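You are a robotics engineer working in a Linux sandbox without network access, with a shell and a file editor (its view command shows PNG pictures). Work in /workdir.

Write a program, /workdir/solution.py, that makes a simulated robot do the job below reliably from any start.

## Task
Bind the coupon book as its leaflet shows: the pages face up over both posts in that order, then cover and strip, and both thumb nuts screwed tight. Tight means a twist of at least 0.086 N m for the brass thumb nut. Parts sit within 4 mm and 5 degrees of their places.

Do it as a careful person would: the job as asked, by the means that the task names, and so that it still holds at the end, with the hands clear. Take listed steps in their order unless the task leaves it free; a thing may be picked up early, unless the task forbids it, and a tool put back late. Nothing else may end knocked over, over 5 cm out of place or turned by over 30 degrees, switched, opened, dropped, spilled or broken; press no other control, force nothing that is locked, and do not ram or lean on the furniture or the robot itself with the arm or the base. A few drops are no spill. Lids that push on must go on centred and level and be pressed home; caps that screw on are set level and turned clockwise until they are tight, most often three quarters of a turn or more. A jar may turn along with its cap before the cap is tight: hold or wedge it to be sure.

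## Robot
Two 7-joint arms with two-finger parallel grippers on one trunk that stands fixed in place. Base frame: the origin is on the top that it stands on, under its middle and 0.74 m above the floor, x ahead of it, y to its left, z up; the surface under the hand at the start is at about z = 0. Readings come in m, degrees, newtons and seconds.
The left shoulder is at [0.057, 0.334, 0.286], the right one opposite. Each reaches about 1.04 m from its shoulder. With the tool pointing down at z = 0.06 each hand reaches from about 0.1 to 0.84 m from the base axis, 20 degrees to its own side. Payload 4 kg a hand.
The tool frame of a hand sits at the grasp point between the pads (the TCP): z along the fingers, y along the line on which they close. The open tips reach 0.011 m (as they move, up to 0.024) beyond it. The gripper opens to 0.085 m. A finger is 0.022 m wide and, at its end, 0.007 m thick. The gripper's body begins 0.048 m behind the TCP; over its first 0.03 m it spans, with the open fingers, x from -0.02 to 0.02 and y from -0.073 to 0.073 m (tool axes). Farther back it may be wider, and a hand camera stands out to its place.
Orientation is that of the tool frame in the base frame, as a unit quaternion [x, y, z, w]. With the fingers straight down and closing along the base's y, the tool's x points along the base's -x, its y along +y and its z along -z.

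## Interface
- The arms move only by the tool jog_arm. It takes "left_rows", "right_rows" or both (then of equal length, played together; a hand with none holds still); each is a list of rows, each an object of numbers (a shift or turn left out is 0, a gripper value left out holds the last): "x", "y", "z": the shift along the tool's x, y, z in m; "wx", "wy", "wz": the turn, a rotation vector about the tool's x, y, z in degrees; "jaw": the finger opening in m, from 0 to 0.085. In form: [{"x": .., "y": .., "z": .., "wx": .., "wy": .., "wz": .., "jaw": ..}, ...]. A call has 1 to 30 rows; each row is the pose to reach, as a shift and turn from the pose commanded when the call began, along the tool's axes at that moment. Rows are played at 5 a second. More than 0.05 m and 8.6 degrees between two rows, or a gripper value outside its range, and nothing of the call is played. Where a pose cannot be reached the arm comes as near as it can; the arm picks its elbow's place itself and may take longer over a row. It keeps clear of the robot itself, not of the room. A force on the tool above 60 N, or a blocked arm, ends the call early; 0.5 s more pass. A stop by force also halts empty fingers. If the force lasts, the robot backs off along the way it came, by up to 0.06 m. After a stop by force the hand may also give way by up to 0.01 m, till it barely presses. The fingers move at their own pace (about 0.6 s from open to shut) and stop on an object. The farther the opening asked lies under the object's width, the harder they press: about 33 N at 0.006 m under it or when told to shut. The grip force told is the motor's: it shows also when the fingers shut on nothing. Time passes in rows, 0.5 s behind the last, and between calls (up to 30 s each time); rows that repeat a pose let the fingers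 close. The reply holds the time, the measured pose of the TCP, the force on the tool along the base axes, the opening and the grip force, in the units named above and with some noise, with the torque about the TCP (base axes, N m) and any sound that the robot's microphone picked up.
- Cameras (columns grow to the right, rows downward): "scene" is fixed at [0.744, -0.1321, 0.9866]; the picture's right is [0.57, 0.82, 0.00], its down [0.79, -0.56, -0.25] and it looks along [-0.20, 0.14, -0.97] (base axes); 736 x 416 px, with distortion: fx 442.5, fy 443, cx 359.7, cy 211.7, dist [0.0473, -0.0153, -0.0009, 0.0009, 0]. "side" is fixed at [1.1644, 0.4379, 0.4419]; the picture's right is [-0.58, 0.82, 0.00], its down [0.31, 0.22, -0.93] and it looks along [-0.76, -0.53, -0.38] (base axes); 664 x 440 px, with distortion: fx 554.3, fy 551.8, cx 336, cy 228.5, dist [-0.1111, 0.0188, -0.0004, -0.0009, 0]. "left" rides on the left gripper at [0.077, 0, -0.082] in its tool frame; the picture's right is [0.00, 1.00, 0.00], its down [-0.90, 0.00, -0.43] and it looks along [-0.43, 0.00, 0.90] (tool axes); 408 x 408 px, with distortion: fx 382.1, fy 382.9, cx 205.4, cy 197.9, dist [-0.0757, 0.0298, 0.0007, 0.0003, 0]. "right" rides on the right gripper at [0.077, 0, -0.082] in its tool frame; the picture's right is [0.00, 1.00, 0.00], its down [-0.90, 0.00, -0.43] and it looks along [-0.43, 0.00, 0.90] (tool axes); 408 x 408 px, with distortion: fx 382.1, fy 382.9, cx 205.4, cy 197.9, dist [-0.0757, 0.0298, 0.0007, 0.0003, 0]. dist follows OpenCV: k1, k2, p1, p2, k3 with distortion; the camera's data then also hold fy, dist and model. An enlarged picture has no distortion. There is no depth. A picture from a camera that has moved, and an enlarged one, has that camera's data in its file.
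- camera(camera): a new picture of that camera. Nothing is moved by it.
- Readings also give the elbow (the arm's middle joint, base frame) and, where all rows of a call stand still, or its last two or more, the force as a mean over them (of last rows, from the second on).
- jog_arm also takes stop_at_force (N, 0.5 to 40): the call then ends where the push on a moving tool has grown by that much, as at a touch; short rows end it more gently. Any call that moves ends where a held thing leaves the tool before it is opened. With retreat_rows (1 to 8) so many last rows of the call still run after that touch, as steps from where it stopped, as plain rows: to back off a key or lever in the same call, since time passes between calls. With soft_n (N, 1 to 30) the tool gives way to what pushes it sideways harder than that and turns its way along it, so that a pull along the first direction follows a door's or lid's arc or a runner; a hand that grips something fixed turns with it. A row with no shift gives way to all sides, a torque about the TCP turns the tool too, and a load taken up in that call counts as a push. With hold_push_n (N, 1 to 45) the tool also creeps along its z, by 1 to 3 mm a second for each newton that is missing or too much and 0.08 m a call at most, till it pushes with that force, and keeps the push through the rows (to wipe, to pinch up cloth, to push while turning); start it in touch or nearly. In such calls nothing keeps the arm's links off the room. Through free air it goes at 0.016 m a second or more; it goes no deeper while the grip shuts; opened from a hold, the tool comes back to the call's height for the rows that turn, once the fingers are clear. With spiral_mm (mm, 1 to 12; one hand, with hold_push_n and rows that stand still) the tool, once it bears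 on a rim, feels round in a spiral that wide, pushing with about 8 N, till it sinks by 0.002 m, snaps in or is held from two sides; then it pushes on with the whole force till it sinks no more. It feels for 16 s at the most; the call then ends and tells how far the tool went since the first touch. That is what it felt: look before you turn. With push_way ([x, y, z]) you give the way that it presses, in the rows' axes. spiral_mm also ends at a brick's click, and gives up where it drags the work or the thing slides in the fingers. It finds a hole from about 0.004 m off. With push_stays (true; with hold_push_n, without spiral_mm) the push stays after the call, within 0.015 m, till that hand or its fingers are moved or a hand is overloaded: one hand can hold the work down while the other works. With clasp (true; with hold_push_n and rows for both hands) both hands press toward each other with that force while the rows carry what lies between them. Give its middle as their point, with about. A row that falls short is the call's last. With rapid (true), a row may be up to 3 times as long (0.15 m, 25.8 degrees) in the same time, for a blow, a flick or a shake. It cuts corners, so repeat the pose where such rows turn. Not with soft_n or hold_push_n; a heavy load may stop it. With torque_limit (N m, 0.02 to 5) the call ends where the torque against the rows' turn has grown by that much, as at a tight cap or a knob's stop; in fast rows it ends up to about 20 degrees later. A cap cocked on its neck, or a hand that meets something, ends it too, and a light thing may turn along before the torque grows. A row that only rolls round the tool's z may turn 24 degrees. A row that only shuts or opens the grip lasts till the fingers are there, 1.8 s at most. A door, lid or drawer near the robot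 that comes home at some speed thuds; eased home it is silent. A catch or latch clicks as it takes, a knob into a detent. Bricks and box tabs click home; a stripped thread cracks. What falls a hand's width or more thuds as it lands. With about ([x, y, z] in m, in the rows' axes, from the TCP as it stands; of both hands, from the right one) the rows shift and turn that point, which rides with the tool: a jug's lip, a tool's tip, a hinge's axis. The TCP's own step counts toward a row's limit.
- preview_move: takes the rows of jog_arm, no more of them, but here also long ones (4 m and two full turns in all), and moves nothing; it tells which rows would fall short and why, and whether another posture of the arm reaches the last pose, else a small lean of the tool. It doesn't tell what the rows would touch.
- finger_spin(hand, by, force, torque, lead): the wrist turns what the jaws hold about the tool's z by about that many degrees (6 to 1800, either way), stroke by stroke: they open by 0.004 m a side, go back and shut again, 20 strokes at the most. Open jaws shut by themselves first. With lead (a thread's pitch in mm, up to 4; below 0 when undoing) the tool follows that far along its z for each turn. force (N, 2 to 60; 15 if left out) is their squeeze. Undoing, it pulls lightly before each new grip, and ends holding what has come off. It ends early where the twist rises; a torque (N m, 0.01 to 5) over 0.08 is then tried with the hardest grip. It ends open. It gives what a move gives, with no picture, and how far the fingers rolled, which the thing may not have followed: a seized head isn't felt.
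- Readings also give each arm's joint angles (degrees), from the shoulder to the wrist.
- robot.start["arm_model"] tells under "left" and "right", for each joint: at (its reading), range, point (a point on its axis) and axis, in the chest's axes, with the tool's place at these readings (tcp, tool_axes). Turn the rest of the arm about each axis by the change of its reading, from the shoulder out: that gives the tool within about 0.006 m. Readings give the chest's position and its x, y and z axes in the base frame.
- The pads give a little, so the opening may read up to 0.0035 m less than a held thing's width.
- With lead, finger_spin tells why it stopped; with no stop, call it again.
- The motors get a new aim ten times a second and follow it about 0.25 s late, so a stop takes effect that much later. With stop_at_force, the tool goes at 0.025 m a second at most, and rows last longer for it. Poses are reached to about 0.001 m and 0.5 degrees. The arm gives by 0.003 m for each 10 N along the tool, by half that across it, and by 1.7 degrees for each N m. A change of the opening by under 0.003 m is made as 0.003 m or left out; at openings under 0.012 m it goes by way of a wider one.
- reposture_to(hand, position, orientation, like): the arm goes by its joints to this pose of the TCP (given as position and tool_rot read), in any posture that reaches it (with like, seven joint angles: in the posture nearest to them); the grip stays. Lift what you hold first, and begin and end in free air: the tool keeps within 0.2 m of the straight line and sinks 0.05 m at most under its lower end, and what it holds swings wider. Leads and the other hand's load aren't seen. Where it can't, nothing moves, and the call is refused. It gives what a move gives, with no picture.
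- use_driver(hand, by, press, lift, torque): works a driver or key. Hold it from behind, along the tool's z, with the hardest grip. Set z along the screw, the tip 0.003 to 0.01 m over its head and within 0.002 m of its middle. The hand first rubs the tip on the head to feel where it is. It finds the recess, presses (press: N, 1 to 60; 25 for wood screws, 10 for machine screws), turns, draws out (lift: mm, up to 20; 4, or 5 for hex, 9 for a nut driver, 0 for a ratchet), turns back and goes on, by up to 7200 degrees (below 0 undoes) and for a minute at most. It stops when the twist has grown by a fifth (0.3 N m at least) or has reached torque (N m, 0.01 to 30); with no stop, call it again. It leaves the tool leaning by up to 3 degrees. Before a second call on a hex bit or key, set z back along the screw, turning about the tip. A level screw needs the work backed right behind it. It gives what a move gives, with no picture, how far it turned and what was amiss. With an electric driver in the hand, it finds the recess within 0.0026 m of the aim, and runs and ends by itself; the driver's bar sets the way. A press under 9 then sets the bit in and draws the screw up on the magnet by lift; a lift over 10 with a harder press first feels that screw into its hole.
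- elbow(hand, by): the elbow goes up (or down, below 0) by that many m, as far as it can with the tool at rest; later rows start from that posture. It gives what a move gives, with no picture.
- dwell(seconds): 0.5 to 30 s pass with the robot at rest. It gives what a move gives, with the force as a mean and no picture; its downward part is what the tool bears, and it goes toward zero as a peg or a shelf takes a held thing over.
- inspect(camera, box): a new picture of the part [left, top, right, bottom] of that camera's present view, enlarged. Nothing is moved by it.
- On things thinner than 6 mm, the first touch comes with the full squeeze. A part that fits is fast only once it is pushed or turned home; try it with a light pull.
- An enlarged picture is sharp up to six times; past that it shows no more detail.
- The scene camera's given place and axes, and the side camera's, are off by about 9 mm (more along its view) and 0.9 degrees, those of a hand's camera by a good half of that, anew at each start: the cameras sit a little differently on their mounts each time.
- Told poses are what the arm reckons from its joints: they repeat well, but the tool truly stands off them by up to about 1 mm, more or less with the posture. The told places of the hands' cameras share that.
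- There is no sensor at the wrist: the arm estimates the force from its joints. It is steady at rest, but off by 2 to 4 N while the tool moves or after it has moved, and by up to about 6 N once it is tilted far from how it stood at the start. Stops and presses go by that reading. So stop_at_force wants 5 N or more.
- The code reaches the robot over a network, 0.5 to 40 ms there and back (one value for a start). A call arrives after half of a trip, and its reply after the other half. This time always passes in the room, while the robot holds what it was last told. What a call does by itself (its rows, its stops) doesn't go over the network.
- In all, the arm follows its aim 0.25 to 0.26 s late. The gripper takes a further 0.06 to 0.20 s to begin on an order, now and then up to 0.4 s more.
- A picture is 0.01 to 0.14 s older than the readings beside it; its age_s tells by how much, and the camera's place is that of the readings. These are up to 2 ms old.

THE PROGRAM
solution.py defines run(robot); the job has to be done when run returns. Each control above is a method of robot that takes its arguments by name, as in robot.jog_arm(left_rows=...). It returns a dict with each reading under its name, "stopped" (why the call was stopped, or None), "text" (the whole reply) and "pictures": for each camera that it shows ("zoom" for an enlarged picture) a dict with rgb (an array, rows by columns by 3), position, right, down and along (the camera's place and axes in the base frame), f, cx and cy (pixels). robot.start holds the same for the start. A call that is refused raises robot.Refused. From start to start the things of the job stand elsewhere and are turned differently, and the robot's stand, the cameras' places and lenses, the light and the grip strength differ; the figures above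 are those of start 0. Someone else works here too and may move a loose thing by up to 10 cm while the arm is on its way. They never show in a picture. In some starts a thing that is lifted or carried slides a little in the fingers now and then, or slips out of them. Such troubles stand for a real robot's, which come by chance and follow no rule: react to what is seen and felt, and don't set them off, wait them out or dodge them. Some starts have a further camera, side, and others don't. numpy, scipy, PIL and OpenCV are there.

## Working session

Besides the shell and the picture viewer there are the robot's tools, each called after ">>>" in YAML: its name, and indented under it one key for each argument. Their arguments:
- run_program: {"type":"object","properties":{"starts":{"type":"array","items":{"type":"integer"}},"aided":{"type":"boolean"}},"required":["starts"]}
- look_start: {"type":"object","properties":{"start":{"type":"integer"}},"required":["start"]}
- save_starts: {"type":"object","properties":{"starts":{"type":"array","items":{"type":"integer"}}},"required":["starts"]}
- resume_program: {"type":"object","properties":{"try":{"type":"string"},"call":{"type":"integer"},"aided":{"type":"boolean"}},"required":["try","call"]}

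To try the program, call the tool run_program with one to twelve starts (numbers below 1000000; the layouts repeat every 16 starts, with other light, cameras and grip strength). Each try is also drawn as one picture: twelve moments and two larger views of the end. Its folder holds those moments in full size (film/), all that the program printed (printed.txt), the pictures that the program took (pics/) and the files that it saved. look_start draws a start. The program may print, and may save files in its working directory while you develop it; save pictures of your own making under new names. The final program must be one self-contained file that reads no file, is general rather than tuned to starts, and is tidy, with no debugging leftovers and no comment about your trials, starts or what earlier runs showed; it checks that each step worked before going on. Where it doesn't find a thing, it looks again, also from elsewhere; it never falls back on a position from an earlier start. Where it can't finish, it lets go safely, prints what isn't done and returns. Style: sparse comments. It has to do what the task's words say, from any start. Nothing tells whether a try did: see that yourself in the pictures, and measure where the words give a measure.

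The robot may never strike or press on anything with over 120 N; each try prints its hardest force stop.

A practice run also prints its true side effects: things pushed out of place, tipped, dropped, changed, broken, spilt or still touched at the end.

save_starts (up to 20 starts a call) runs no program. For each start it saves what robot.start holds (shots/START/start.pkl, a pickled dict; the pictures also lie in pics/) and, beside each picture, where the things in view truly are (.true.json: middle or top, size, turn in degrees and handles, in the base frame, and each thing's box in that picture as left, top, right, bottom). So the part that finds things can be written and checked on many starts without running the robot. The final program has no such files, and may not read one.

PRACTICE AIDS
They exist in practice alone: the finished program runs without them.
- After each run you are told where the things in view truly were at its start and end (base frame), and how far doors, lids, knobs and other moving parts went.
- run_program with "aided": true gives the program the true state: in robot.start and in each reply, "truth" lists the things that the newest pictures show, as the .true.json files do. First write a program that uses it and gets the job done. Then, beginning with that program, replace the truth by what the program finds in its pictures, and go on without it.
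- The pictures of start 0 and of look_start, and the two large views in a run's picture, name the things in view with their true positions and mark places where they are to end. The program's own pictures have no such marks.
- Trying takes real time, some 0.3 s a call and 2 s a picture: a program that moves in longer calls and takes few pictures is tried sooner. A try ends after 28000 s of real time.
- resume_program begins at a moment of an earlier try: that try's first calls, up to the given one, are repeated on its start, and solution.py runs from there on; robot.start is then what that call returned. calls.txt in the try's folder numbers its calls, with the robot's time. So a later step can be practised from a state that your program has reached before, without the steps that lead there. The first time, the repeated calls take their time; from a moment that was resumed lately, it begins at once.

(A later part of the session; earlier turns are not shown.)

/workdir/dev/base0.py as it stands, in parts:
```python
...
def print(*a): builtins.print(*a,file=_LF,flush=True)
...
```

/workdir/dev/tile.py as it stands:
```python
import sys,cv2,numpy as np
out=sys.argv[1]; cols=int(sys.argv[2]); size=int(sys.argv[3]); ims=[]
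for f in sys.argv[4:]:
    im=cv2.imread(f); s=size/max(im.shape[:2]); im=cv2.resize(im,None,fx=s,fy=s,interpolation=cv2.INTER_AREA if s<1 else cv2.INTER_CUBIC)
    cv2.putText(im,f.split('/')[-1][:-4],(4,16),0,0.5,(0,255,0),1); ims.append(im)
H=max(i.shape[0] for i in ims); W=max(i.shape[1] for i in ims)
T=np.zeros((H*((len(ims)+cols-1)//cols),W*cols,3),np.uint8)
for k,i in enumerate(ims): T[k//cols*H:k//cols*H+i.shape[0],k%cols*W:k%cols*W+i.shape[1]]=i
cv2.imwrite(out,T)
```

View /workdir/t.png

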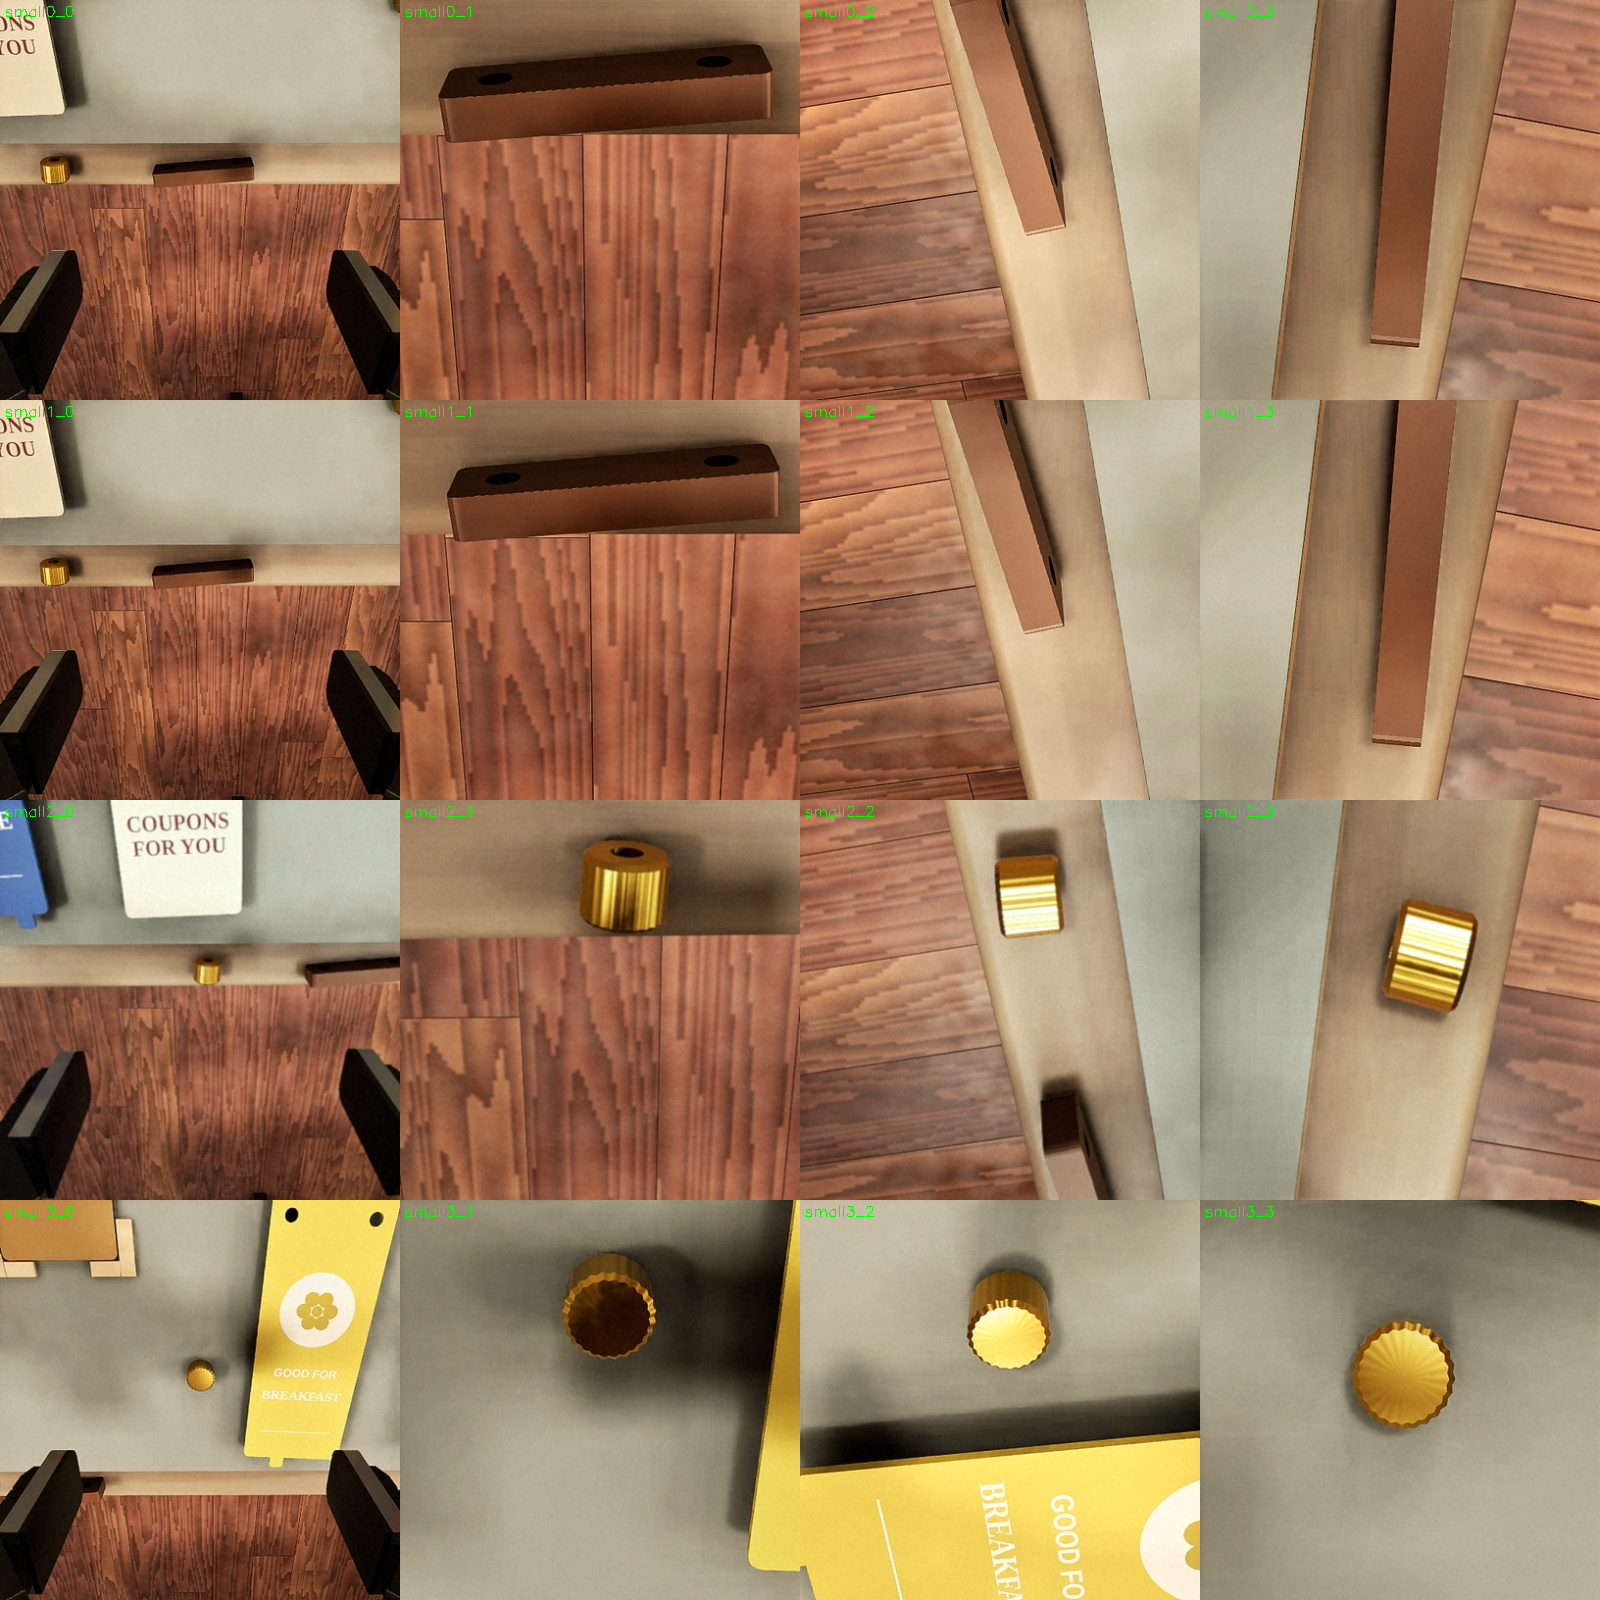

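```bash
cd /workdir/runs; python3 ../dev/tile.py /workdir/t2.png 6 270 005_start10/small*.png 005_start5/small*.png 005_start4/small*.png; python3 ../dev/tile.py /workdir/t3.png 2 736 005*/s_full.png
```

```text
(no output)
```

View /workdir/t2.png

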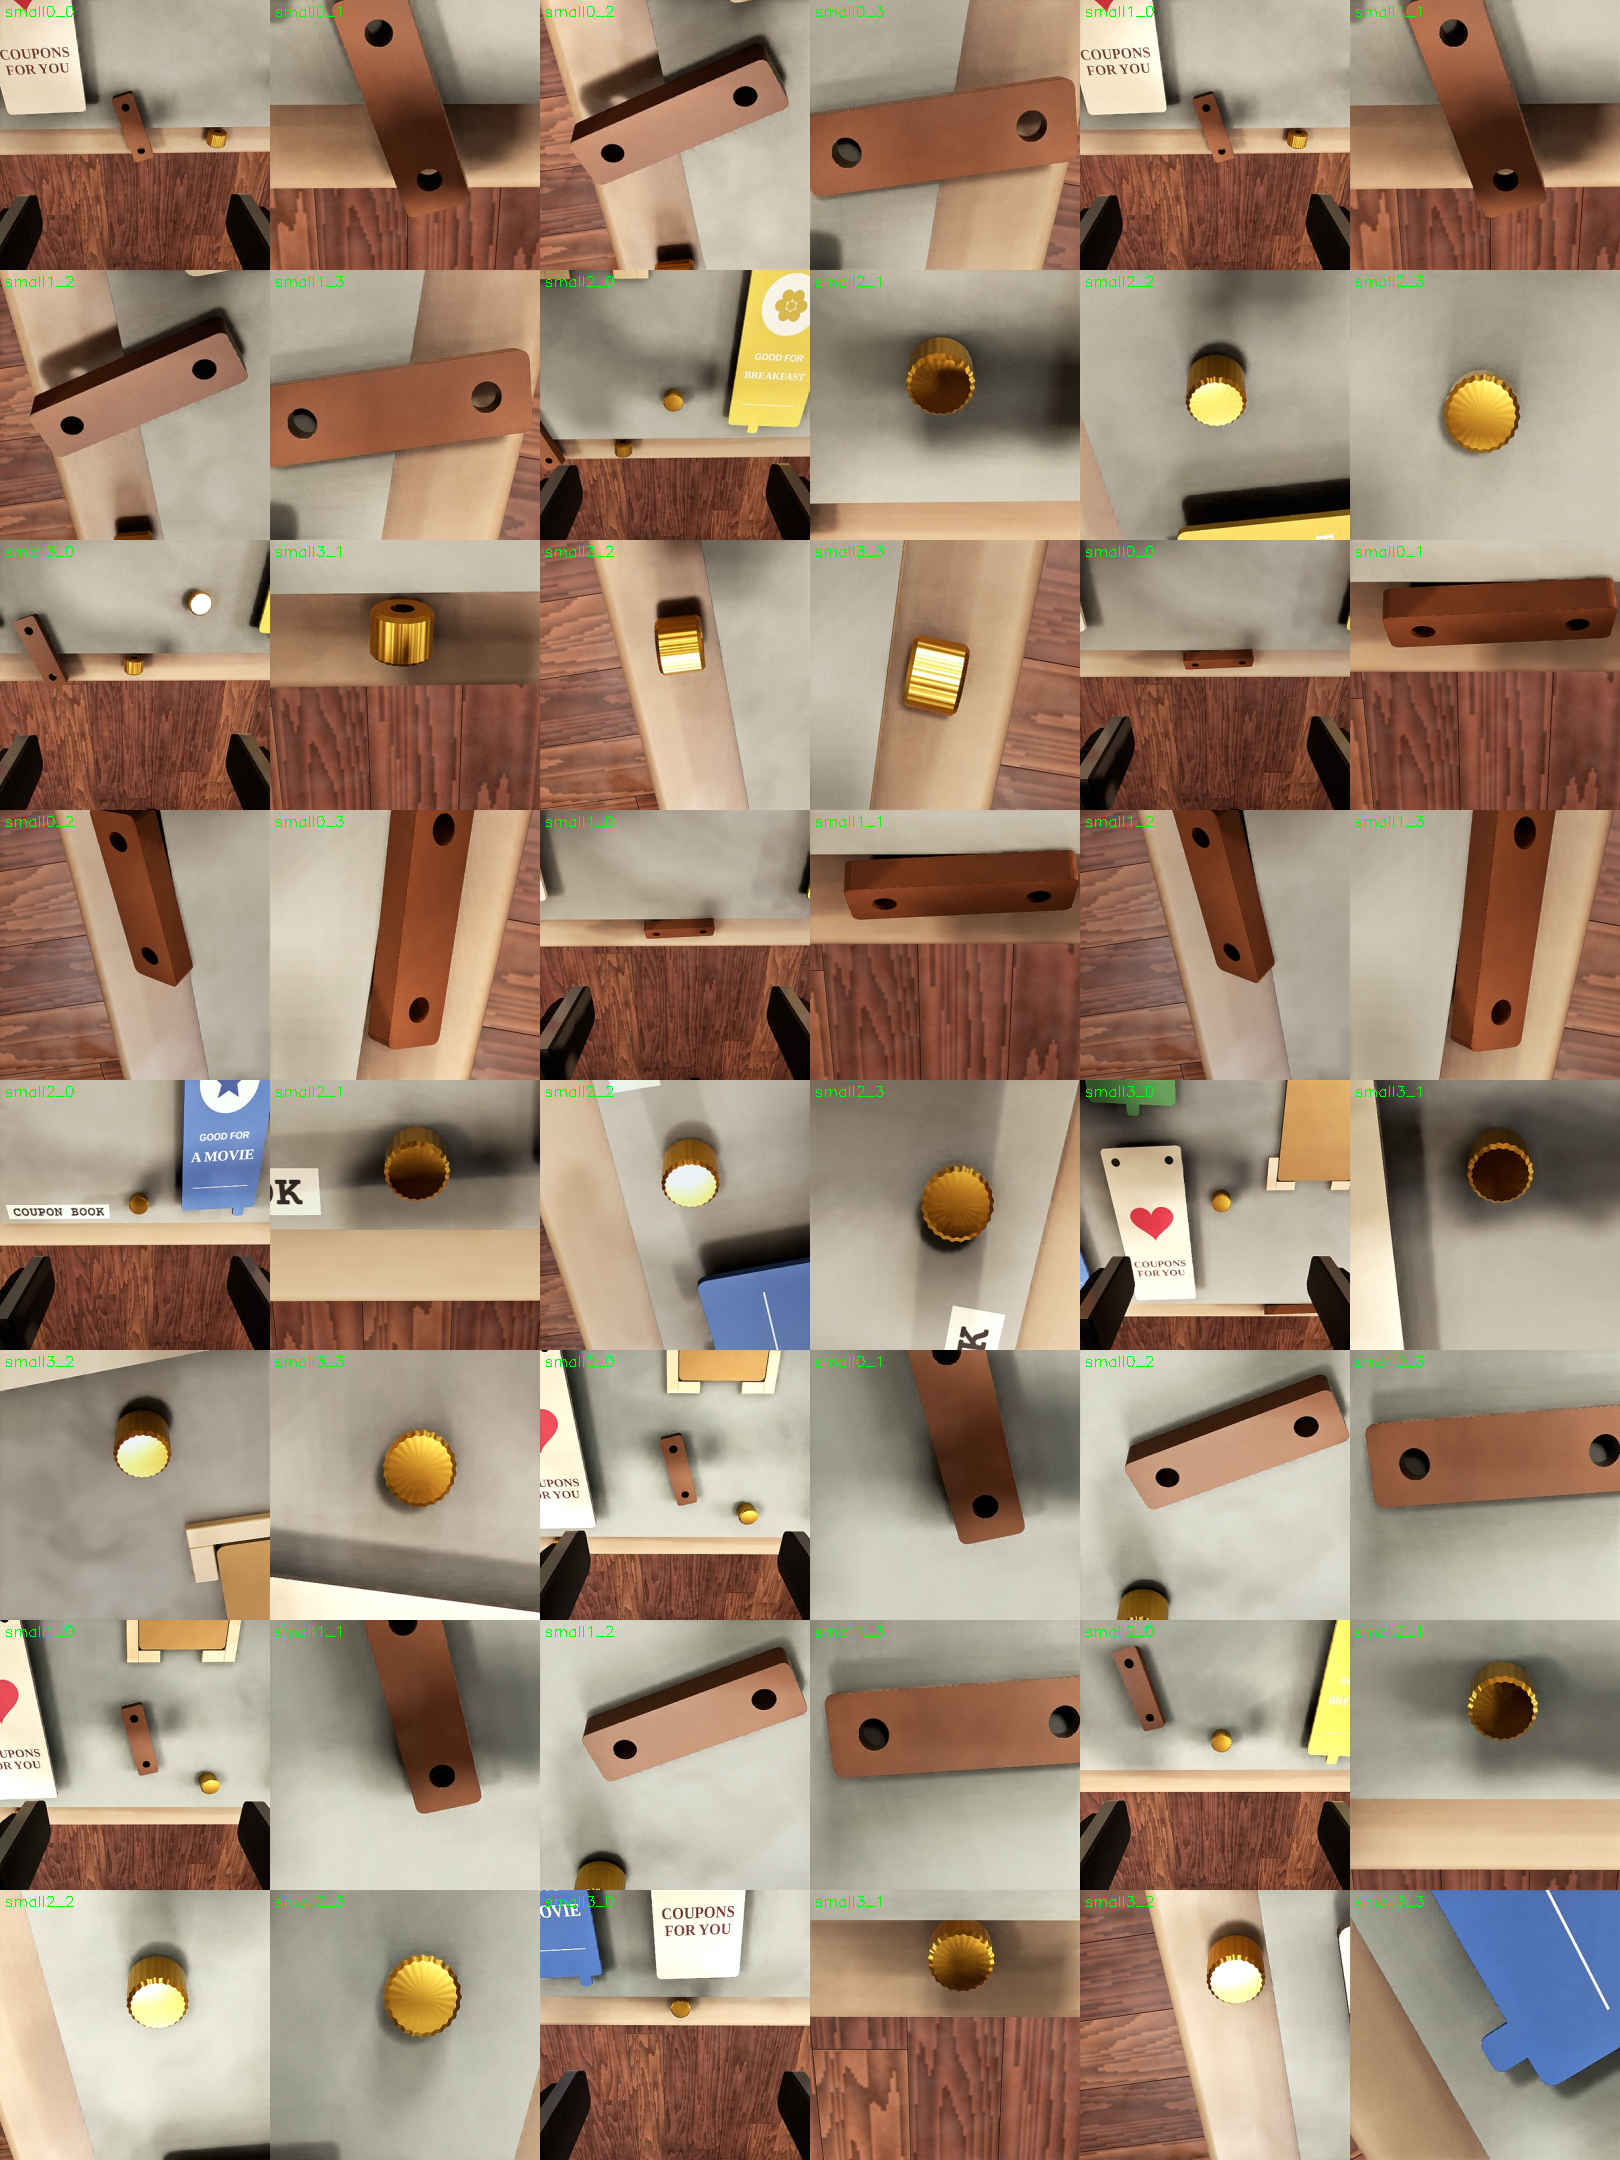

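View /workdir/t3.png

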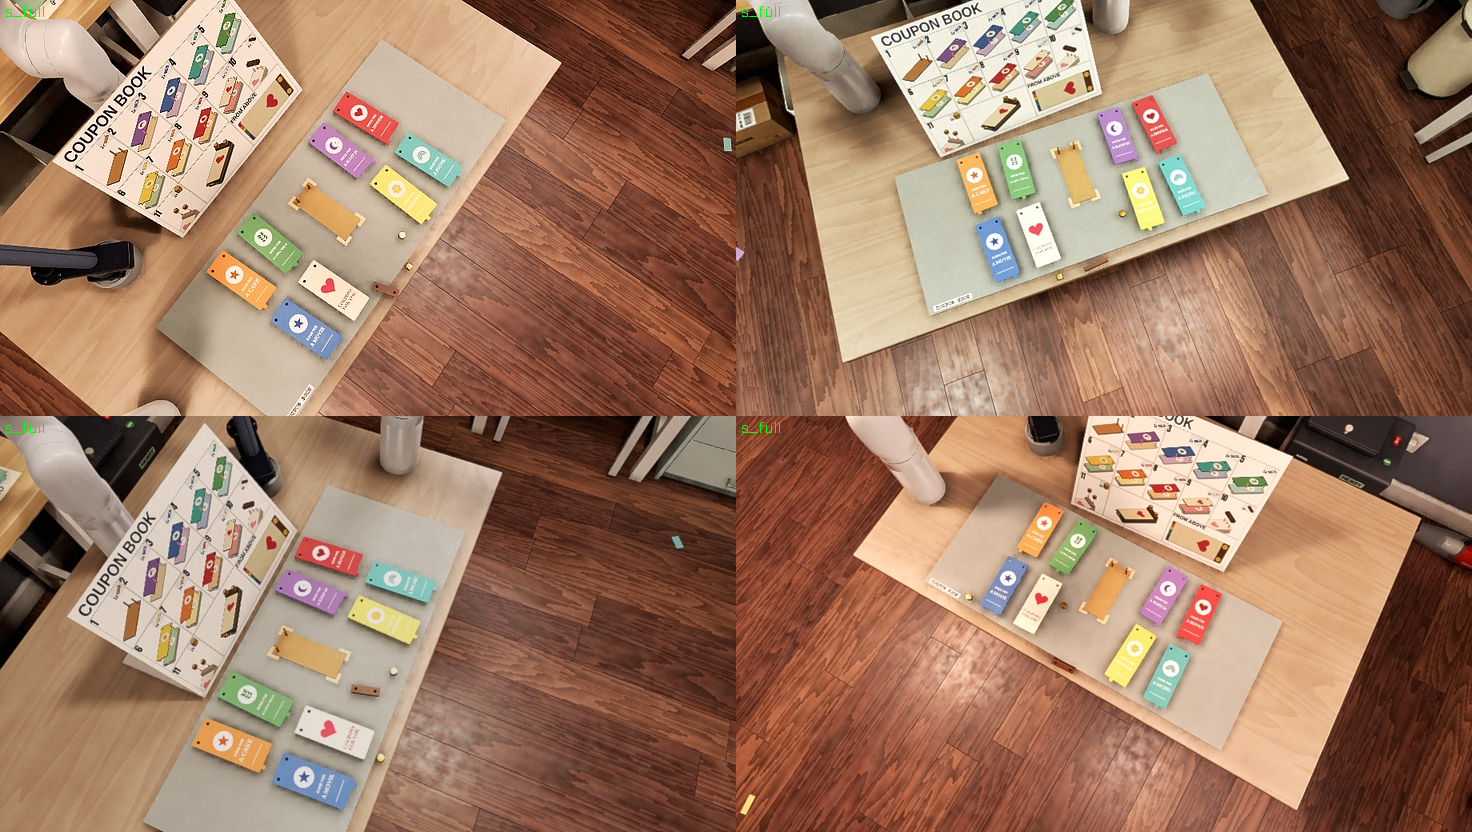

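```bash
cd /workdir; cat > dev/stats.py <<'E'
import pickle,json,cv2,numpy as np,glob,collections
def proj(p,P):
    R=np.array([p['right'],p['down'],p['along']]); q=(P-p['position'])@R.T
    x=q[:,:2]/q[:,2:]
    if 'dist' in p:
        r2=(x**2).sum(1,keepdims=True); x=x*(1+p['dist'][0]*r2+p['dist'][1]*r2**2)
    return x*p['f']+[p['cx'],p['cy']]
S=collections.defaultdict(list)
for s in range(16):
    d=pickle.load(open(f'shots/{s}/start.pkl','rb')); p=d['pictures']['scene']
    hsv=cv2.cvtColor(p['rgb'].astype(np.float32)/255,cv2.COLOR_RGB2HSV)
    for t in json.load(open(f'shots/{s}/pics/000_scene.true.json'))['things']:
        l,tp,r,b=t['box']; n=t['name'].split()[0] if 'coupon book' not in t['name'] else t['name'].split()[-1]
        cx,cy=(l+r)/2,(tp+b)/2
        if n=='leaflet': continue
        if n in('brass','walnut'): pts=[(cx+i,cy+j) for i in(-1,0,1) for j in(-1,0,1)]
        else:
            a=np.radians(t['yaw']); ex=np.array([np.cos(a),np.sin(a),0]); ey=np.array([-np.sin(a),np.cos(a),0]); c=np.array(t['centre'])
            if n=='board':
                for nm,G in(('board',[(u,v) for u in(-.35,-.3,.3,.35) for v in(-.1,0,.1)]),('table',[(u,-.185) for u in np.linspace(-.3,.3,13)]),('floor',[(u,-.26) for u in np.linspace(-.3,.3,13)])):
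                    q=proj(p,np.array([c+u*ex+v*ey for u,v in G]))-proj(p,c[None])+proj(p,c[None])
                    q=q[(q[:,0]>0)&(q[:,0]<735)&(q[:,1]>0)&(q[:,1]<415)].round().astype(int); S[nm].append(np.median(hsv[q[:,1],q[:,0]],0))
                continue
            pts=proj(p,np.array([c+u*ex+v*ey for u in(-.018,0,.018) for v in(-.055,-.045,.055)]))-proj(p,c[None])+[cx,cy]
        q=np.array(pts).round().astype(int); v=hsv[q[:,1].clip(0,415),q[:,0]].copy(); v[:,0]=(v[:,0]+40)%360-40; S[n].append(np.median(v,0))
for n,v in S.items():
    v=np.array(v); print(n.ljust(7),' | '.join(' '.join(f'{x:6.2f}' for x in np.percentile(v[:,k],[0,15,50,85,100])) for k in range(3)))
E
python3 dev/stats.py; python3 - <<'E'
import pickle,cv2,numpy as np
out=[]
for n,c,yaw,z in (('blue',(0.555,-0.12),93,0.0204),('cover',(0.552,-0.025),92,0.021),('back_right_1',(0.44,0.1),90,0.012)):
    p=pickle.load(open(f'/workdir/runs/005_start15/{n}.pkl','rb'))
    if n=='blue': print({k:v for k,v in p.items() if k!='rgb'})
    R=np.array([p['right'],p['down'],p['along']]); a=np.radians(yaw)
    U,V=np.meshgrid(np.arange(-200,200)/5000,np.arange(-450,450)/5000)
    P=np.stack([c[0]+U*np.cos(a)+V*np.sin(a),c[1]+U*np.sin(a)-V*np.cos(a),0*U+z],-1)
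    q=(P-p['position'])@R.T; uv=(q[...,:2]/q[...,2:]*p['f']+[p['cx'],p['cy']]).astype(np.float32)
    out.append(cv2.remap(p['rgb'][:,:,::-1],uv[...,0],uv[...,1],cv2.INTER_CUBIC))
cv2.imwrite('/workdir/t.png',np.hstack(out))
E
```

```text
purple  285.94 286.37 295.36 309.93 313.71 |   0.26   0.28   0.30   0.33   0.41 |   0.40   0.68   0.81   0.85   0.87
blue    213.04 213.75 214.69 216.83 222.19 |   0.29   0.34   0.39   0.45   0.48 |   0.69   0.74   0.82   0.88   0.92
teal    162.25 166.23 172.24 174.33 175.44 |   0.28   0.30   0.35   0.37   0.41 |   0.71   0.75   0.86   0.91   0.98
green    89.29  93.13 101.37 105.69 109.71 |   0.31   0.33   0.36   0.38   0.44 |   0.60   0.70   0.76   0.82   0.90
yellow   48.75  53.39  58.22  60.46  62.50 |   0.27   0.36   0.42   0.48   0.66 |   0.84   0.93   0.98   1.00   1.00
orange   18.00  28.53  32.55  37.29  40.85 |   0.46   0.56   0.61   0.65   0.73 |   0.12   0.81   0.96   1.00   1.00
red       0.00   0.60   1.95   2.65   3.79 |   0.60   0.62   0.65   0.71   0.73 |   0.77   0.87   0.92   0.95   1.00
cream     0.00  36.86  60.00  67.88  78.46 |   0.00   0.02   0.05   0.09   0.14 |   0.84   0.94   1.00   1.00   1.00
walnut   17.36  19.46  20.67  22.87  24.29 |   0.39   0.46   0.56   0.61   0.75 |   0.55   0.59   0.66   0.72   0.85
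brass    31.91  37.41  43.47  49.33  60.00 |   0.11   0.34   0.60   0.72   0.86 |   0.44   0.80   0.90   0.98   1.00
back     31.58  34.66  37.21  39.22  40.00 |   0.46   0.50   0.51   0.56   0.64 |   0.77   0.83   0.91   0.95   0.99
board    27.74  33.76  40.86  54.20  63.72 |   0.06   0.08   0.11   0.17   0.23 |   0.70   0.73   0.80   0.86   0.91
table    16.60  26.86  31.15  34.51  36.84 |   0.11   0.23   0.29   0.39   0.44 |   0.51   0.68   0.83   0.93   0.98
floor    16.54  18.12  18.63  21.63  22.55 |   0.32   0.33   0.39   0.45   0.48 |   0.56   0.59   0.68   0.75   0.82
{'position': array([ 0.4788, -0.1211,  0.2114]), 'right': array([0.0012, 1.    , 0.0019]), 'down': array([ 0.9013, -0.0018,  0.4332]), 'along': array([ 0.4332,  0.0012, -0.9013]), 'f': 368.6, 'cx': 205.5, 'cy': 198.0, 'age_s': 0.025, 'tool': (array([ 0.5556, -0.1207,  0.1301]), array([[-9.999980e-01, -1.999996e-06,  1.999996e-03],
       [ 1.999996e-06,  9.999980e-01,  1.999996e-03],
       [-1.999996e-03,  1.999996e-03, -9.999960e-01]]), 0.0853)}
```

View /workdir/t.png

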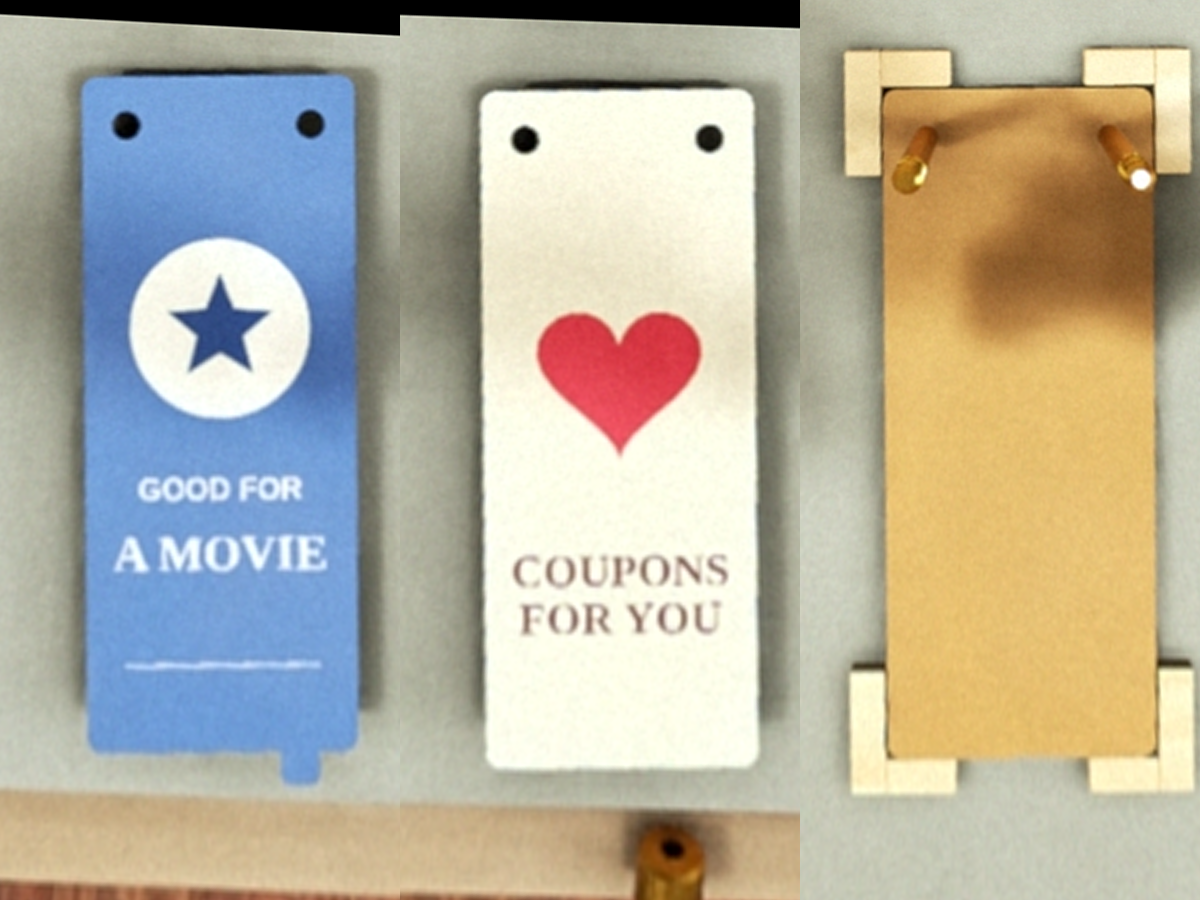

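```bash
cd /workdir; cat > dev/p1_vision.py <<'E'
"""Bind the coupon book: pages, cover and strip over the two posts, then both thumb nuts."""
import cv2
import numpy as np
from scipy.spatial.transform import Rotation

MM = 0.001
BOARD_TOP, BATTEN_TOP = 9 * MM, 18 * MM
WIDTH, HOLE_Y, HOLE_X = 56 * MM, 19 * MM, 60 * MM
POST_HEIGHT = 36 * MM
NUT_RADIUS, NUT_HEIGHT = 7.5 * MM, 12 * MM


# ---------------------------------------------------------------- poses

def shift(x=0.0, y=0.0, z=0.0):
    T = np.eye(4)
    T[:3, 3] = x, y, z
    return T


def turn(axis, degrees):
    T = np.eye(4)
    T[:3, :3] = Rotation.from_euler(axis, degrees, degrees=True).as_matrix()
    return T


def twist(v):
    T = shift(*v[:3])
    T[:3, :3] = cv2.Rodrigues(np.asarray(v[3:], float))[0]
    return T


def untwist(T):
    return np.r_[T[:3, 3], Rotation.from_matrix(T[:3, :3]).as_rotvec()]


def inverse(T):
    return np.linalg.inv(T)


def apply(T, points):
    return np.asarray(points, float) @ T[:3, :3].T + T[:3, 3]


def level(xy, z, yaw):
    return shift(xy[0], xy[1], z) @ turn('z', yaw)


def heading(T, axis=0):
    return np.degrees(np.arctan2(T[1, axis], T[0, axis]))


def lean(T):
    return np.degrees(np.arccos(np.clip(T[2, 2], -1, 1)))


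def wrap(degrees):
    return (degrees + 180) % 360 - 180


def apart(a, b):
    return float(np.hypot(a[0] - b[0], a[1] - b[1]))


def ramp(x, low, high):
    return np.clip((x - low) / (high - low), 0, 1)


# ---------------------------------------------------------------- parts

def circle(x, y, radius, count):
    t = np.arange(count) * 2 * np.pi / count
    return np.c_[x + radius * np.cos(t), y + radius * np.sin(t)]


def rectangle(length, width, spacing, corner=3.5 * MM):
    """Points along the straight sides, with their outward normals."""
    points, normals = [], []
    for normal, half, side in (((1, 0), length, width), ((0, 1), width, length)):
        along = np.linspace(corner - side / 2, side / 2 - corner, int(side / spacing))
        for n in np.array(normal) * [[1], [-1]]:
            points.append(n * half / 2 + along[:, None] * n[::-1])
            normals.append(np.tile(n, (len(along), 1)))
    return np.vstack(points), np.vstack(normals).astype(float)


def at_height(points, z):
    return np.c_[points, np.full(len(points), z)]


def heart(count=40):
    t = (np.arange(count) + 0.5) * 2 * np.pi / count
    up = 13 * np.cos(t) - 5 * np.cos(2 * t) - 2 * np.cos(3 * t) - np.cos(4 * t)
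    return np.c_[11.6 + 1.05 * up, 16.8 * np.sin(t) ** 3] * MM


def tone(hsv, hue, spread, saturation):
    near = np.exp(-(wrap(hsv[..., 0] - hue) / spread) ** 4)
    return near * ramp(hsv[..., 1], 0.55 * saturation, saturation) * ramp(hsv[..., 2], 0.03, 0.1)


def brightness(hsv, cells):
    """Brightness as a share of that of the surroundings."""
    value = (255 * hsv[..., 2]).astype(np.uint8)
    return value / (cv2.medianBlur(value, 2 * int(cells / 2) + 1) + 1.0)


class Plate:
    """A flat part with two holes. Its frame: x toward the holes' end, z out of its face."""
    signed = False

    def __init__(self, name, colour, length=140 * MM, thick=2.4 * MM, hole_x=HOLE_X, hole=2.9 * MM, mark=None):
        self.name, self.colour, self.mark = name, colour, mark
        self.length, self.thick = length, thick
        self.holes = np.array([[hole_x, -HOLE_Y, 0], [hole_x, HOLE_Y, 0]])
        self.rim, self.normal = rectangle(length, WIDTH, 2 * MM if length < WIDTH else 4 * MM)
        for centre in self.holes if hole else ():
            self.rim = np.vstack([self.rim, circle(*centre[:2], hole, 12)])
            self.normal = np.vstack([self.normal, -circle(0, 0, 1, 12)])
        self.outer = np.arange(len(self.rim)) < len(self.rim) - (24 if hole else 0)

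    def channels(self, view):
        return view.rgb

    def edges(self, eye, pixel):
        """Points and tangents of the edges that show cleanly from the eye."""
        face = np.sign(eye[2]) * self.thick / 2
        facing = ((eye[:2] - self.rim) * self.normal).sum(1)
        wall = self.thick * facing / np.linalg.norm(eye) / pixel
        near, far = (wall < 0.5) | (wall > 3.5), (wall > 3.5) & self.outer
        if abs(eye[2]) < 0.15 * np.linalg.norm(eye):
            near = far
        tangent = self.normal[:, ::-1] * [-1, 1]
        points = [at_height(self.rim[near], face), at_height(self.rim[far], -face)]
        tangents = [tangent[near], tangent[far]]
        if self.mark is not None:
            points.append(at_height(self.mark, face))
            tangents.append(np.roll(self.mark, -1, 0) - np.roll(self.mark, 1, 0))
        return np.vstack(points), at_height(np.vstack(tangents), 0)

    def box(self, x, y, grow=0.0):
        return (abs(x) < self.length / 2 + grow) & (abs(y) < WIDTH / 2 + grow)


class Page(Plate):
    reach, cell, yaws, enough = 85 * MM, 2.5 * MM, range(0, 360, 6), 0.5

    def __init__(self, name, *colour):
        super().__init__(name, colour, mark=circle(17.7 * MM, 0, 18.7 * MM, 30))

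    def pattern(self, x, y):
        r = np.hypot(x - 17.7 * MM, y)
        body, disc = self.box(x, y) & (r > 20 * MM), (r > 12 * MM) & (r < 17.5 * MM)
        return [(0, body, 0.75), (0, disc, -0.3), (1, disc, 0.25), (0, self.box(x, y, 9 * MM) & ~self.box(x, y), -0.7)]

    def layers(self, hsv):
        own = tone(hsv, *self.colour)
        return [own, 1 - ramp(hsv[..., 1], 0.15, 0.35)]


class Cover(Plate):
    reach, cell, yaws, enough = 85 * MM, 2.5 * MM, range(0, 360, 6), 0.5

    def __init__(self):
        super().__init__('cover', None, thick=3 * MM, mark=heart())

    def pattern(self, x, y):
        r = np.hypot(x - 11.5 * MM, y)
        body = self.box(x, y) & (r > 20 * MM)
        return [(0, r < 11 * MM, 0.5), (0, body, -1.0), (1, body, 0.25), (2, body, 1.2),
                (2, self.box(x, y, 9 * MM) & ~self.box(x, y), -1.2)]

    def layers(self, hsv):
        pale = 1 - ramp(hsv[..., 1], 0.2, 0.4)
        return [tone(hsv, 355, 22, 0.45), pale, np.log(hsv[..., 2] * (1 - hsv[..., 1]) + 0.02).clip(-1.0, 0) * 0.6]


class Back(Plate):
    reach, cell, yaws, enough = 85 * MM, 2.5 * MM, range(0, 180, 6), 0.5

    def __init__(self):
        super().__init__('back', (36, 12, 0.45), thick=3 * MM, hole=0)
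        # The corners lie in the jig's blocks.
        free = (abs(self.rim[:, 0]) < 50 * MM) | (abs(self.rim[:, 1]) < 12 * MM)
        self.rim, self.normal, self.outer = self.rim[free], self.normal[free], self.outer[free]

    def pattern(self, x, y):
        return [(0, self.box(x, y), 0.6), (0, (abs(x) < 36 * MM) & (abs(y) < 18 * MM), 0.4),
                (0, self.box(x, y, 9 * MM) & ~self.box(x, y), -0.8)]

    def layers(self, hsv):
        return [tone(hsv, *self.colour)]


class Strip(Plate):
    reach, cell, yaws, enough = 38 * MM, 1.25 * MM, range(0, 180, 10), 0.3

    def __init__(self):
        super().__init__('strip', (15, 14, 0.3), length=16 * MM, thick=8 * MM, hole_x=0.0)

    def pattern(self, x, y):
        body, ring = self.box(x, y, -2 * MM), self.box(x, y, 8 * MM) & ~self.box(x, y, 2 * MM)
        return [(0, body, 1.0), (0, ring, -1.0)]

    def layers(self, hsv):
        return [tone(hsv, *self.colour) * (1 - 0.7 * ramp(hsv[..., 2], 0.65, 0.9))]


class Nut:
    """A knurled cap nut. Its frame: z toward the closed end."""
    name, signed, thick = 'nut', True, NUT_HEIGHT
    reach, cell, yaws, enough = 17 * MM, 1.25 * MM, [0], 0.15

    def __init__(self):
        profile = ((6.5, -6), (7.4, -5), (7.4, 5), (6.5, 6))
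        self.hull = np.vstack([at_height(circle(0, 0, r * MM, 48), z * MM) for r, z in profile])

    def channels(self, view):
        green, blue = view.rgb[..., 1], view.rgb[..., 2]
        return (200 * (green - blue) / (green + blue + 12))[..., None]

    def edges(self, eye, pixel):
        """The outline as seen from the eye, running the same way round from any side."""
        across = np.linalg.svd(eye[None])[2][1:]
        across[1] = np.cross(across[0], eye) / np.linalg.norm(eye)
        rays = self.hull - eye
        flat = rays @ across.T / -(rays @ eye)[:, None]
        loop = self.hull[cv2.convexHull(flat.astype(np.float32), returnPoints=False)[:, 0]]
        loop = np.vstack([loop, loop[:1]])
        run = np.r_[0, np.cumsum(np.linalg.norm(np.diff(loop, axis=0) @ across.T, axis=1))]
        at = np.linspace(0, run[-1], 48, endpoint=False)
        points = np.column_stack([np.interp(at, run, loop[:, k]) for k in range(3)])
        return points, np.roll(points, -1, 0) - np.roll(points, 1, 0)

    def pattern(self, x, y):
        r = np.hypot(x, y)
        return [(0, r < 8 * MM, 1.0), (0, (r > 11 * MM) & (r < 16 * MM), -1.0)]

    def layers(self, hsv):
        yellow = hsv[..., 1] * np.exp(-(wrap(hsv[..., 0] - 45) / 26) ** 4)
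        return [ramp(yellow, 0.15, 0.8) * ramp(hsv[..., 2], 0.03, 0.12)]


# Bottom to top, as the leaflet has them: name, hue, its spread, least saturation.
PAGES = [Page('purple page', 287, 42, 0.25), Page('blue page', 216, 22, 0.28), Page('teal page', 172, 24, 0.25),
         Page('green page', 108, 34, 0.27), Page('yellow page', 56, 14, 0.3), Page('orange page', 29, 13, 0.5),
         Page('red page', 359, 14, 0.5)]
COVER, BACK, STRIP, NUT = Cover(), Back(), Strip(), Nut()


# ---------------------------------------------------------------- seeing

def tip_reach(jaw):
    """How far the fingertips stand beyond the TCP at this opening."""
    return np.sqrt(0.0568 ** 2 - (jaw / 2 - 0.0053) ** 2) - 0.0319


class View:
    """An undistorted picture. mount is the hand camera's correction, shared by all its views."""

    def __init__(self, picture, mount=None, tool=None, jaw=None):
        self.rgb = cv2.GaussianBlur(picture['rgb'].astype(np.float32), (0, 0), 0.7)
        self.f, self.centre = picture['f'], np.array([picture['cx'], picture['cy']])
        self.told = shift(*picture['position'])
        self.told[:3, :3] = np.column_stack([picture[k] for k in ('right', 'down', 'along')])
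        self.mount = np.zeros(6) if mount is None else mount
        self.tool, self.jaw, self.cache = tool, jaw, {}

    @property
    def pose(self):
        return self.told @ twist(self.mount)

    def project(self, points):
        q = apply(inverse(self.pose), points)
        return self.centre + self.f * q[..., :2] / np.maximum(q[..., 2:], 1e-3)

    def sample(self, image, pixels):
        pixels = pixels.astype(np.float32)
        values = cv2.remap(image, pixels[..., 0], pixels[..., 1], cv2.INTER_LINEAR, borderMode=cv2.BORDER_REPLICATE)
        return values.reshape(*pixels.shape[:2], -1)

    def framed(self, pixels, margin=0.0):
        return ((pixels >= margin) & (pixels <= np.array(self.rgb.shape[1::-1]) - 1 - margin)).all(-1)

    def behind_fingers(self, points):
        if self.tool is None:
            return np.zeros(len(points), bool)
        to_tool = inverse(self.tool)
        eye = apply(to_tool, self.pose[:3, 3])
        x, y, z = (eye + np.linspace(0.3, 1, 30)[:, None, None] * (apply(to_tool, points) - eye)).T
        return ((abs(x) < 13 * MM) & (abs(y) > self.jaw / 2 - 1.5 * MM) & (z < tip_reach(self.jaw) + 2 * MM)).any(1)

    def match(self, part, T, reach):
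        """Pair the part's edge points with the strongest picture edge across each, within reach."""
        eye = apply(inverse(T), self.pose[:3, 3])
        pixel = np.linalg.norm(eye) / self.f
        points, tangents = part.edges(eye, pixel)
        world = apply(T, points)
        uv = self.project(world)
        along = self.project(apply(T, points + 0.001 * tangents)) - uv
        normal = along[:, ::-1] * [1, -1] / (np.linalg.norm(along, axis=1, keepdims=True) + 1e-12)
        keep = self.framed(uv, 4) & ~self.behind_fingers(world)
        if keep.sum() < 8:
            return None
        points, uv, normal = points[keep], uv[keep], normal[keep]
        if part.name not in self.cache:
            self.cache[part.name] = np.ascontiguousarray(part.channels(self))
        span = max(2, round(reach / pixel))
        steps = np.arange(-span - 2, span + 2.1, 0.5)
        line = uv[:, None] + steps[:, None] * normal[:, None]
        side = normal[:, None, ::-1] * [1, -1]
        profile = sum(self.sample(self.cache[part.name], line + k * side) for k in (-1.5, 0, 1.5)) / 3
        change = profile[:, 4:] - profile[:, :-4]
        slope = -change[..., 0] if part.signed else np.linalg.norm(change, axis=2)
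        steps, mid = steps[3:-3], slope[:, 1:-1]
        peak = (mid >= slope[:, :-2]) & (mid > slope[:, 2:]) & (mid > 0)
        worth = np.where(peak, np.sqrt(abs(mid)) * np.exp(-0.5 * (steps / span) ** 2), 0)
        rows, best = np.arange(len(uv)), worth.argmax(1)
        a, b, c = (slope[rows, best + k] for k in range(3))
        offset = steps[best] + 0.25 * np.clip((a - c) / np.minimum(a - 2 * b + c, -1e-6), -1, 1)
        weight = np.where(peak[rows, best], ramp(b, 5, 22), 0)
        return points, uv + offset[:, None] * normal, normal * pixel, weight

    def spot(self, part, centre, span, z, allowed=None, count=1, cell=None):
        """Best colour matches of the part, lying level at height z: a list of (score, pose)."""
        cell = cell or part.cell
        half = int((span + part.reach) / cell)
        x, y = np.meshgrid(*[np.arange(-half, half + 1) * cell] * 2)
        ground = np.stack([x + centre[0], y + centre[1], np.full_like(x, z)], -1)
        pixels = self.project(ground)
        hsv = cv2.cvtColor(self.sample(self.rgb, pixels) / 255, cv2.COLOR_RGB2HSV)
        layers = [layer.astype(np.float32) for layer in part.layers(hsv)]
        size = int(part.reach / cell)
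        kx, ky = np.meshgrid(*[np.arange(-size, size + 1) * cell] * 2)
        score, yaws = np.full(x.shape, -9.0), np.zeros(x.shape)
        for yaw in part.yaws:
            c, s = np.cos(np.radians(yaw)), np.sin(np.radians(yaw))
            kernels = np.zeros((len(layers),) + kx.shape, np.float32)
            for layer, mask, weight in part.pattern(c * kx + s * ky, c * ky - s * kx):
                kernels[layer] += weight * mask / mask.sum()
            total = sum(cv2.filter2D(layer, -1, kernel) for layer, kernel in zip(layers, kernels))
            yaws[total > score] = yaw
            score = np.maximum(score, total)
        score[(np.maximum(abs(x), abs(y)) > span) | ~self.framed(pixels)] = -9
        if allowed is not None:
            score[~allowed(ground)] = -9
        found = []
        for _ in range(count):
            at = np.unravel_index(score.argmax(), score.shape)
            if score[at] > part.enough:
                found.append((score[at], level(ground[at], z, yaws[at])))
            score[np.hypot(x - x[at], y - y[at]) < 0.8 * part.reach] = -9
        return found


def fit(part, T, views, reaches=(4, 3, 2, 1, 0.7), slack=(10, 10, 10, 6, 6, 15), calibrate=False):
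    """Lay the part's edges on the pictures. Gives its pose and the share of the edges that were met.

    reaches are in mm; slack is the pose's doubt along and about the part's axes (mm, degrees).
    With calibrate, the views' common camera mount is fitted as well.
    """
    doubt = np.array(slack) * np.repeat([MM, np.pi / 180], 3)
    x, mount = np.zeros(6), views[0].mount
    if calibrate:
        x, doubt = np.r_[x, mount], np.r_[doubt, [6 * MM] * 3, [0.012] * 3]

    def misfit(x, matches):
        if calibrate:
            mount[:] = x[6:]
        P = T @ twist(x[:6])
        return np.concatenate([((view.project(apply(P, m[0])) - m[1]) * m[2]).sum(1) for view, m in matches])

    for reach in np.array(reaches) * MM:
        matches = [(view, view.match(part, T @ twist(x[:6]), reach)) for view in views]
        matches = [pair for pair in matches if pair[1] is not None]
        if not matches:
            return T, 0.0
        weight = np.concatenate([m[3] for _, m in matches])
        error = misfit(x, matches)
        jacobian = np.column_stack([(misfit(x + step, matches) - error) / 1e-5 for step in np.eye(len(x)) * 1e-5])
        step = np.zeros(len(x))
        for scale in (0.6 * reach, 0.4 * reach, 0.25 * reach, 0.25 * reach):
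            w = weight / (1 + ((error + jacobian @ step) / scale) ** 2) ** 2 / (2 * scale) ** 2
            step = -np.linalg.solve(jacobian.T @ (w[:, None] * jacobian) + np.diag(doubt ** -2.0),
                                    jacobian.T @ (w * error) + x / doubt ** 2)
        x = x + step
        error = misfit(x, matches)
    return T @ twist(x[:6]), float(np.mean(weight * np.exp(-(error / (0.4 * MM)) ** 2)))
E
cat > dev/t_scene.py <<'E'
import sys,pickle,json,time; sys.path.insert(0,'dev')
from p1_vision import *
np.set_printoptions(precision=2,suppress=True,linewidth=170)
def und(p):
    K=np.array([[p['f'],0,p['cx']],[0,p['fy'],p['cy']],[0,0,1]]); K2=K.copy(); K2[1,1]=p['f']
    return dict(p,rgb=cv2.undistort(p['rgb'],K,p['dist'],None,K2))
for s in range(16):
    v=View(und(pickle.load(open(f'shots/{s}/start.pkl','rb'))['pictures']['scene']))
    th=json.load(open(f'shots/{s}/pics/000_scene.true.json'))['things']
    line=f'{s:2d} '; t0=time.time()
    for part in PAGES+[COVER,BACK]:
        t=[t for t in th if part.name.split()[0] in t['name']][0]
        part.enough=-9
        f=v.spot(part,(0.45,0),0.48,0.02,count=3,cell=4*MM)
        good=[x for x in f if apart(x[1][:2,3],t['centre'])<0.04]; bad=[x for x in f if apart(x[1][:2,3],t['centre'])>0.06]
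        line+=f"{part.name[:3]} {good[0][0] if good else 0:.2f}/{bad[0][0]:.2f} {wrap(heading(good[0][1])-t['yaw']-90) if good else 0:4.0f}|"
    print(line,round(time.time()-t0,1))
E
python3 dev/t_scene.py
```

```text
 0 pur 0.74/0.31   -1|blu 0.77/0.38    0|tea 0.78/0.37    1|gre 0.79/0.35    0|yel 0.70/0.41   -6|ora 0.00/0.46    0|red 0.84/0.36    0|cov 0.97/0.79    1|bac 0.72/0.53   -3| 9.6
 1 pur 0.85/0.50   -1|blu 0.93/0.46    0|tea 0.88/0.50    1|gre 0.90/0.55    0|yel 0.75/0.47    0|ora 0.78/0.51    1|red 0.83/0.50    0|cov 1.06/0.76    1|bac 0.90/0.53    3| 9.3Traceback (most recent call last):
  File "/workdir/dev/t_scene.py", line 16, in <module>
    line+=f"{part.name[:3]} {good[0][0] if good else 0:.2f}/{bad[0][0]:.2f} {wrap(heading(good[0][1])-t['yaw']-90) if good else 0:4.0f}|"
                                                             ~~~^^^
IndexError: list index out of range
```

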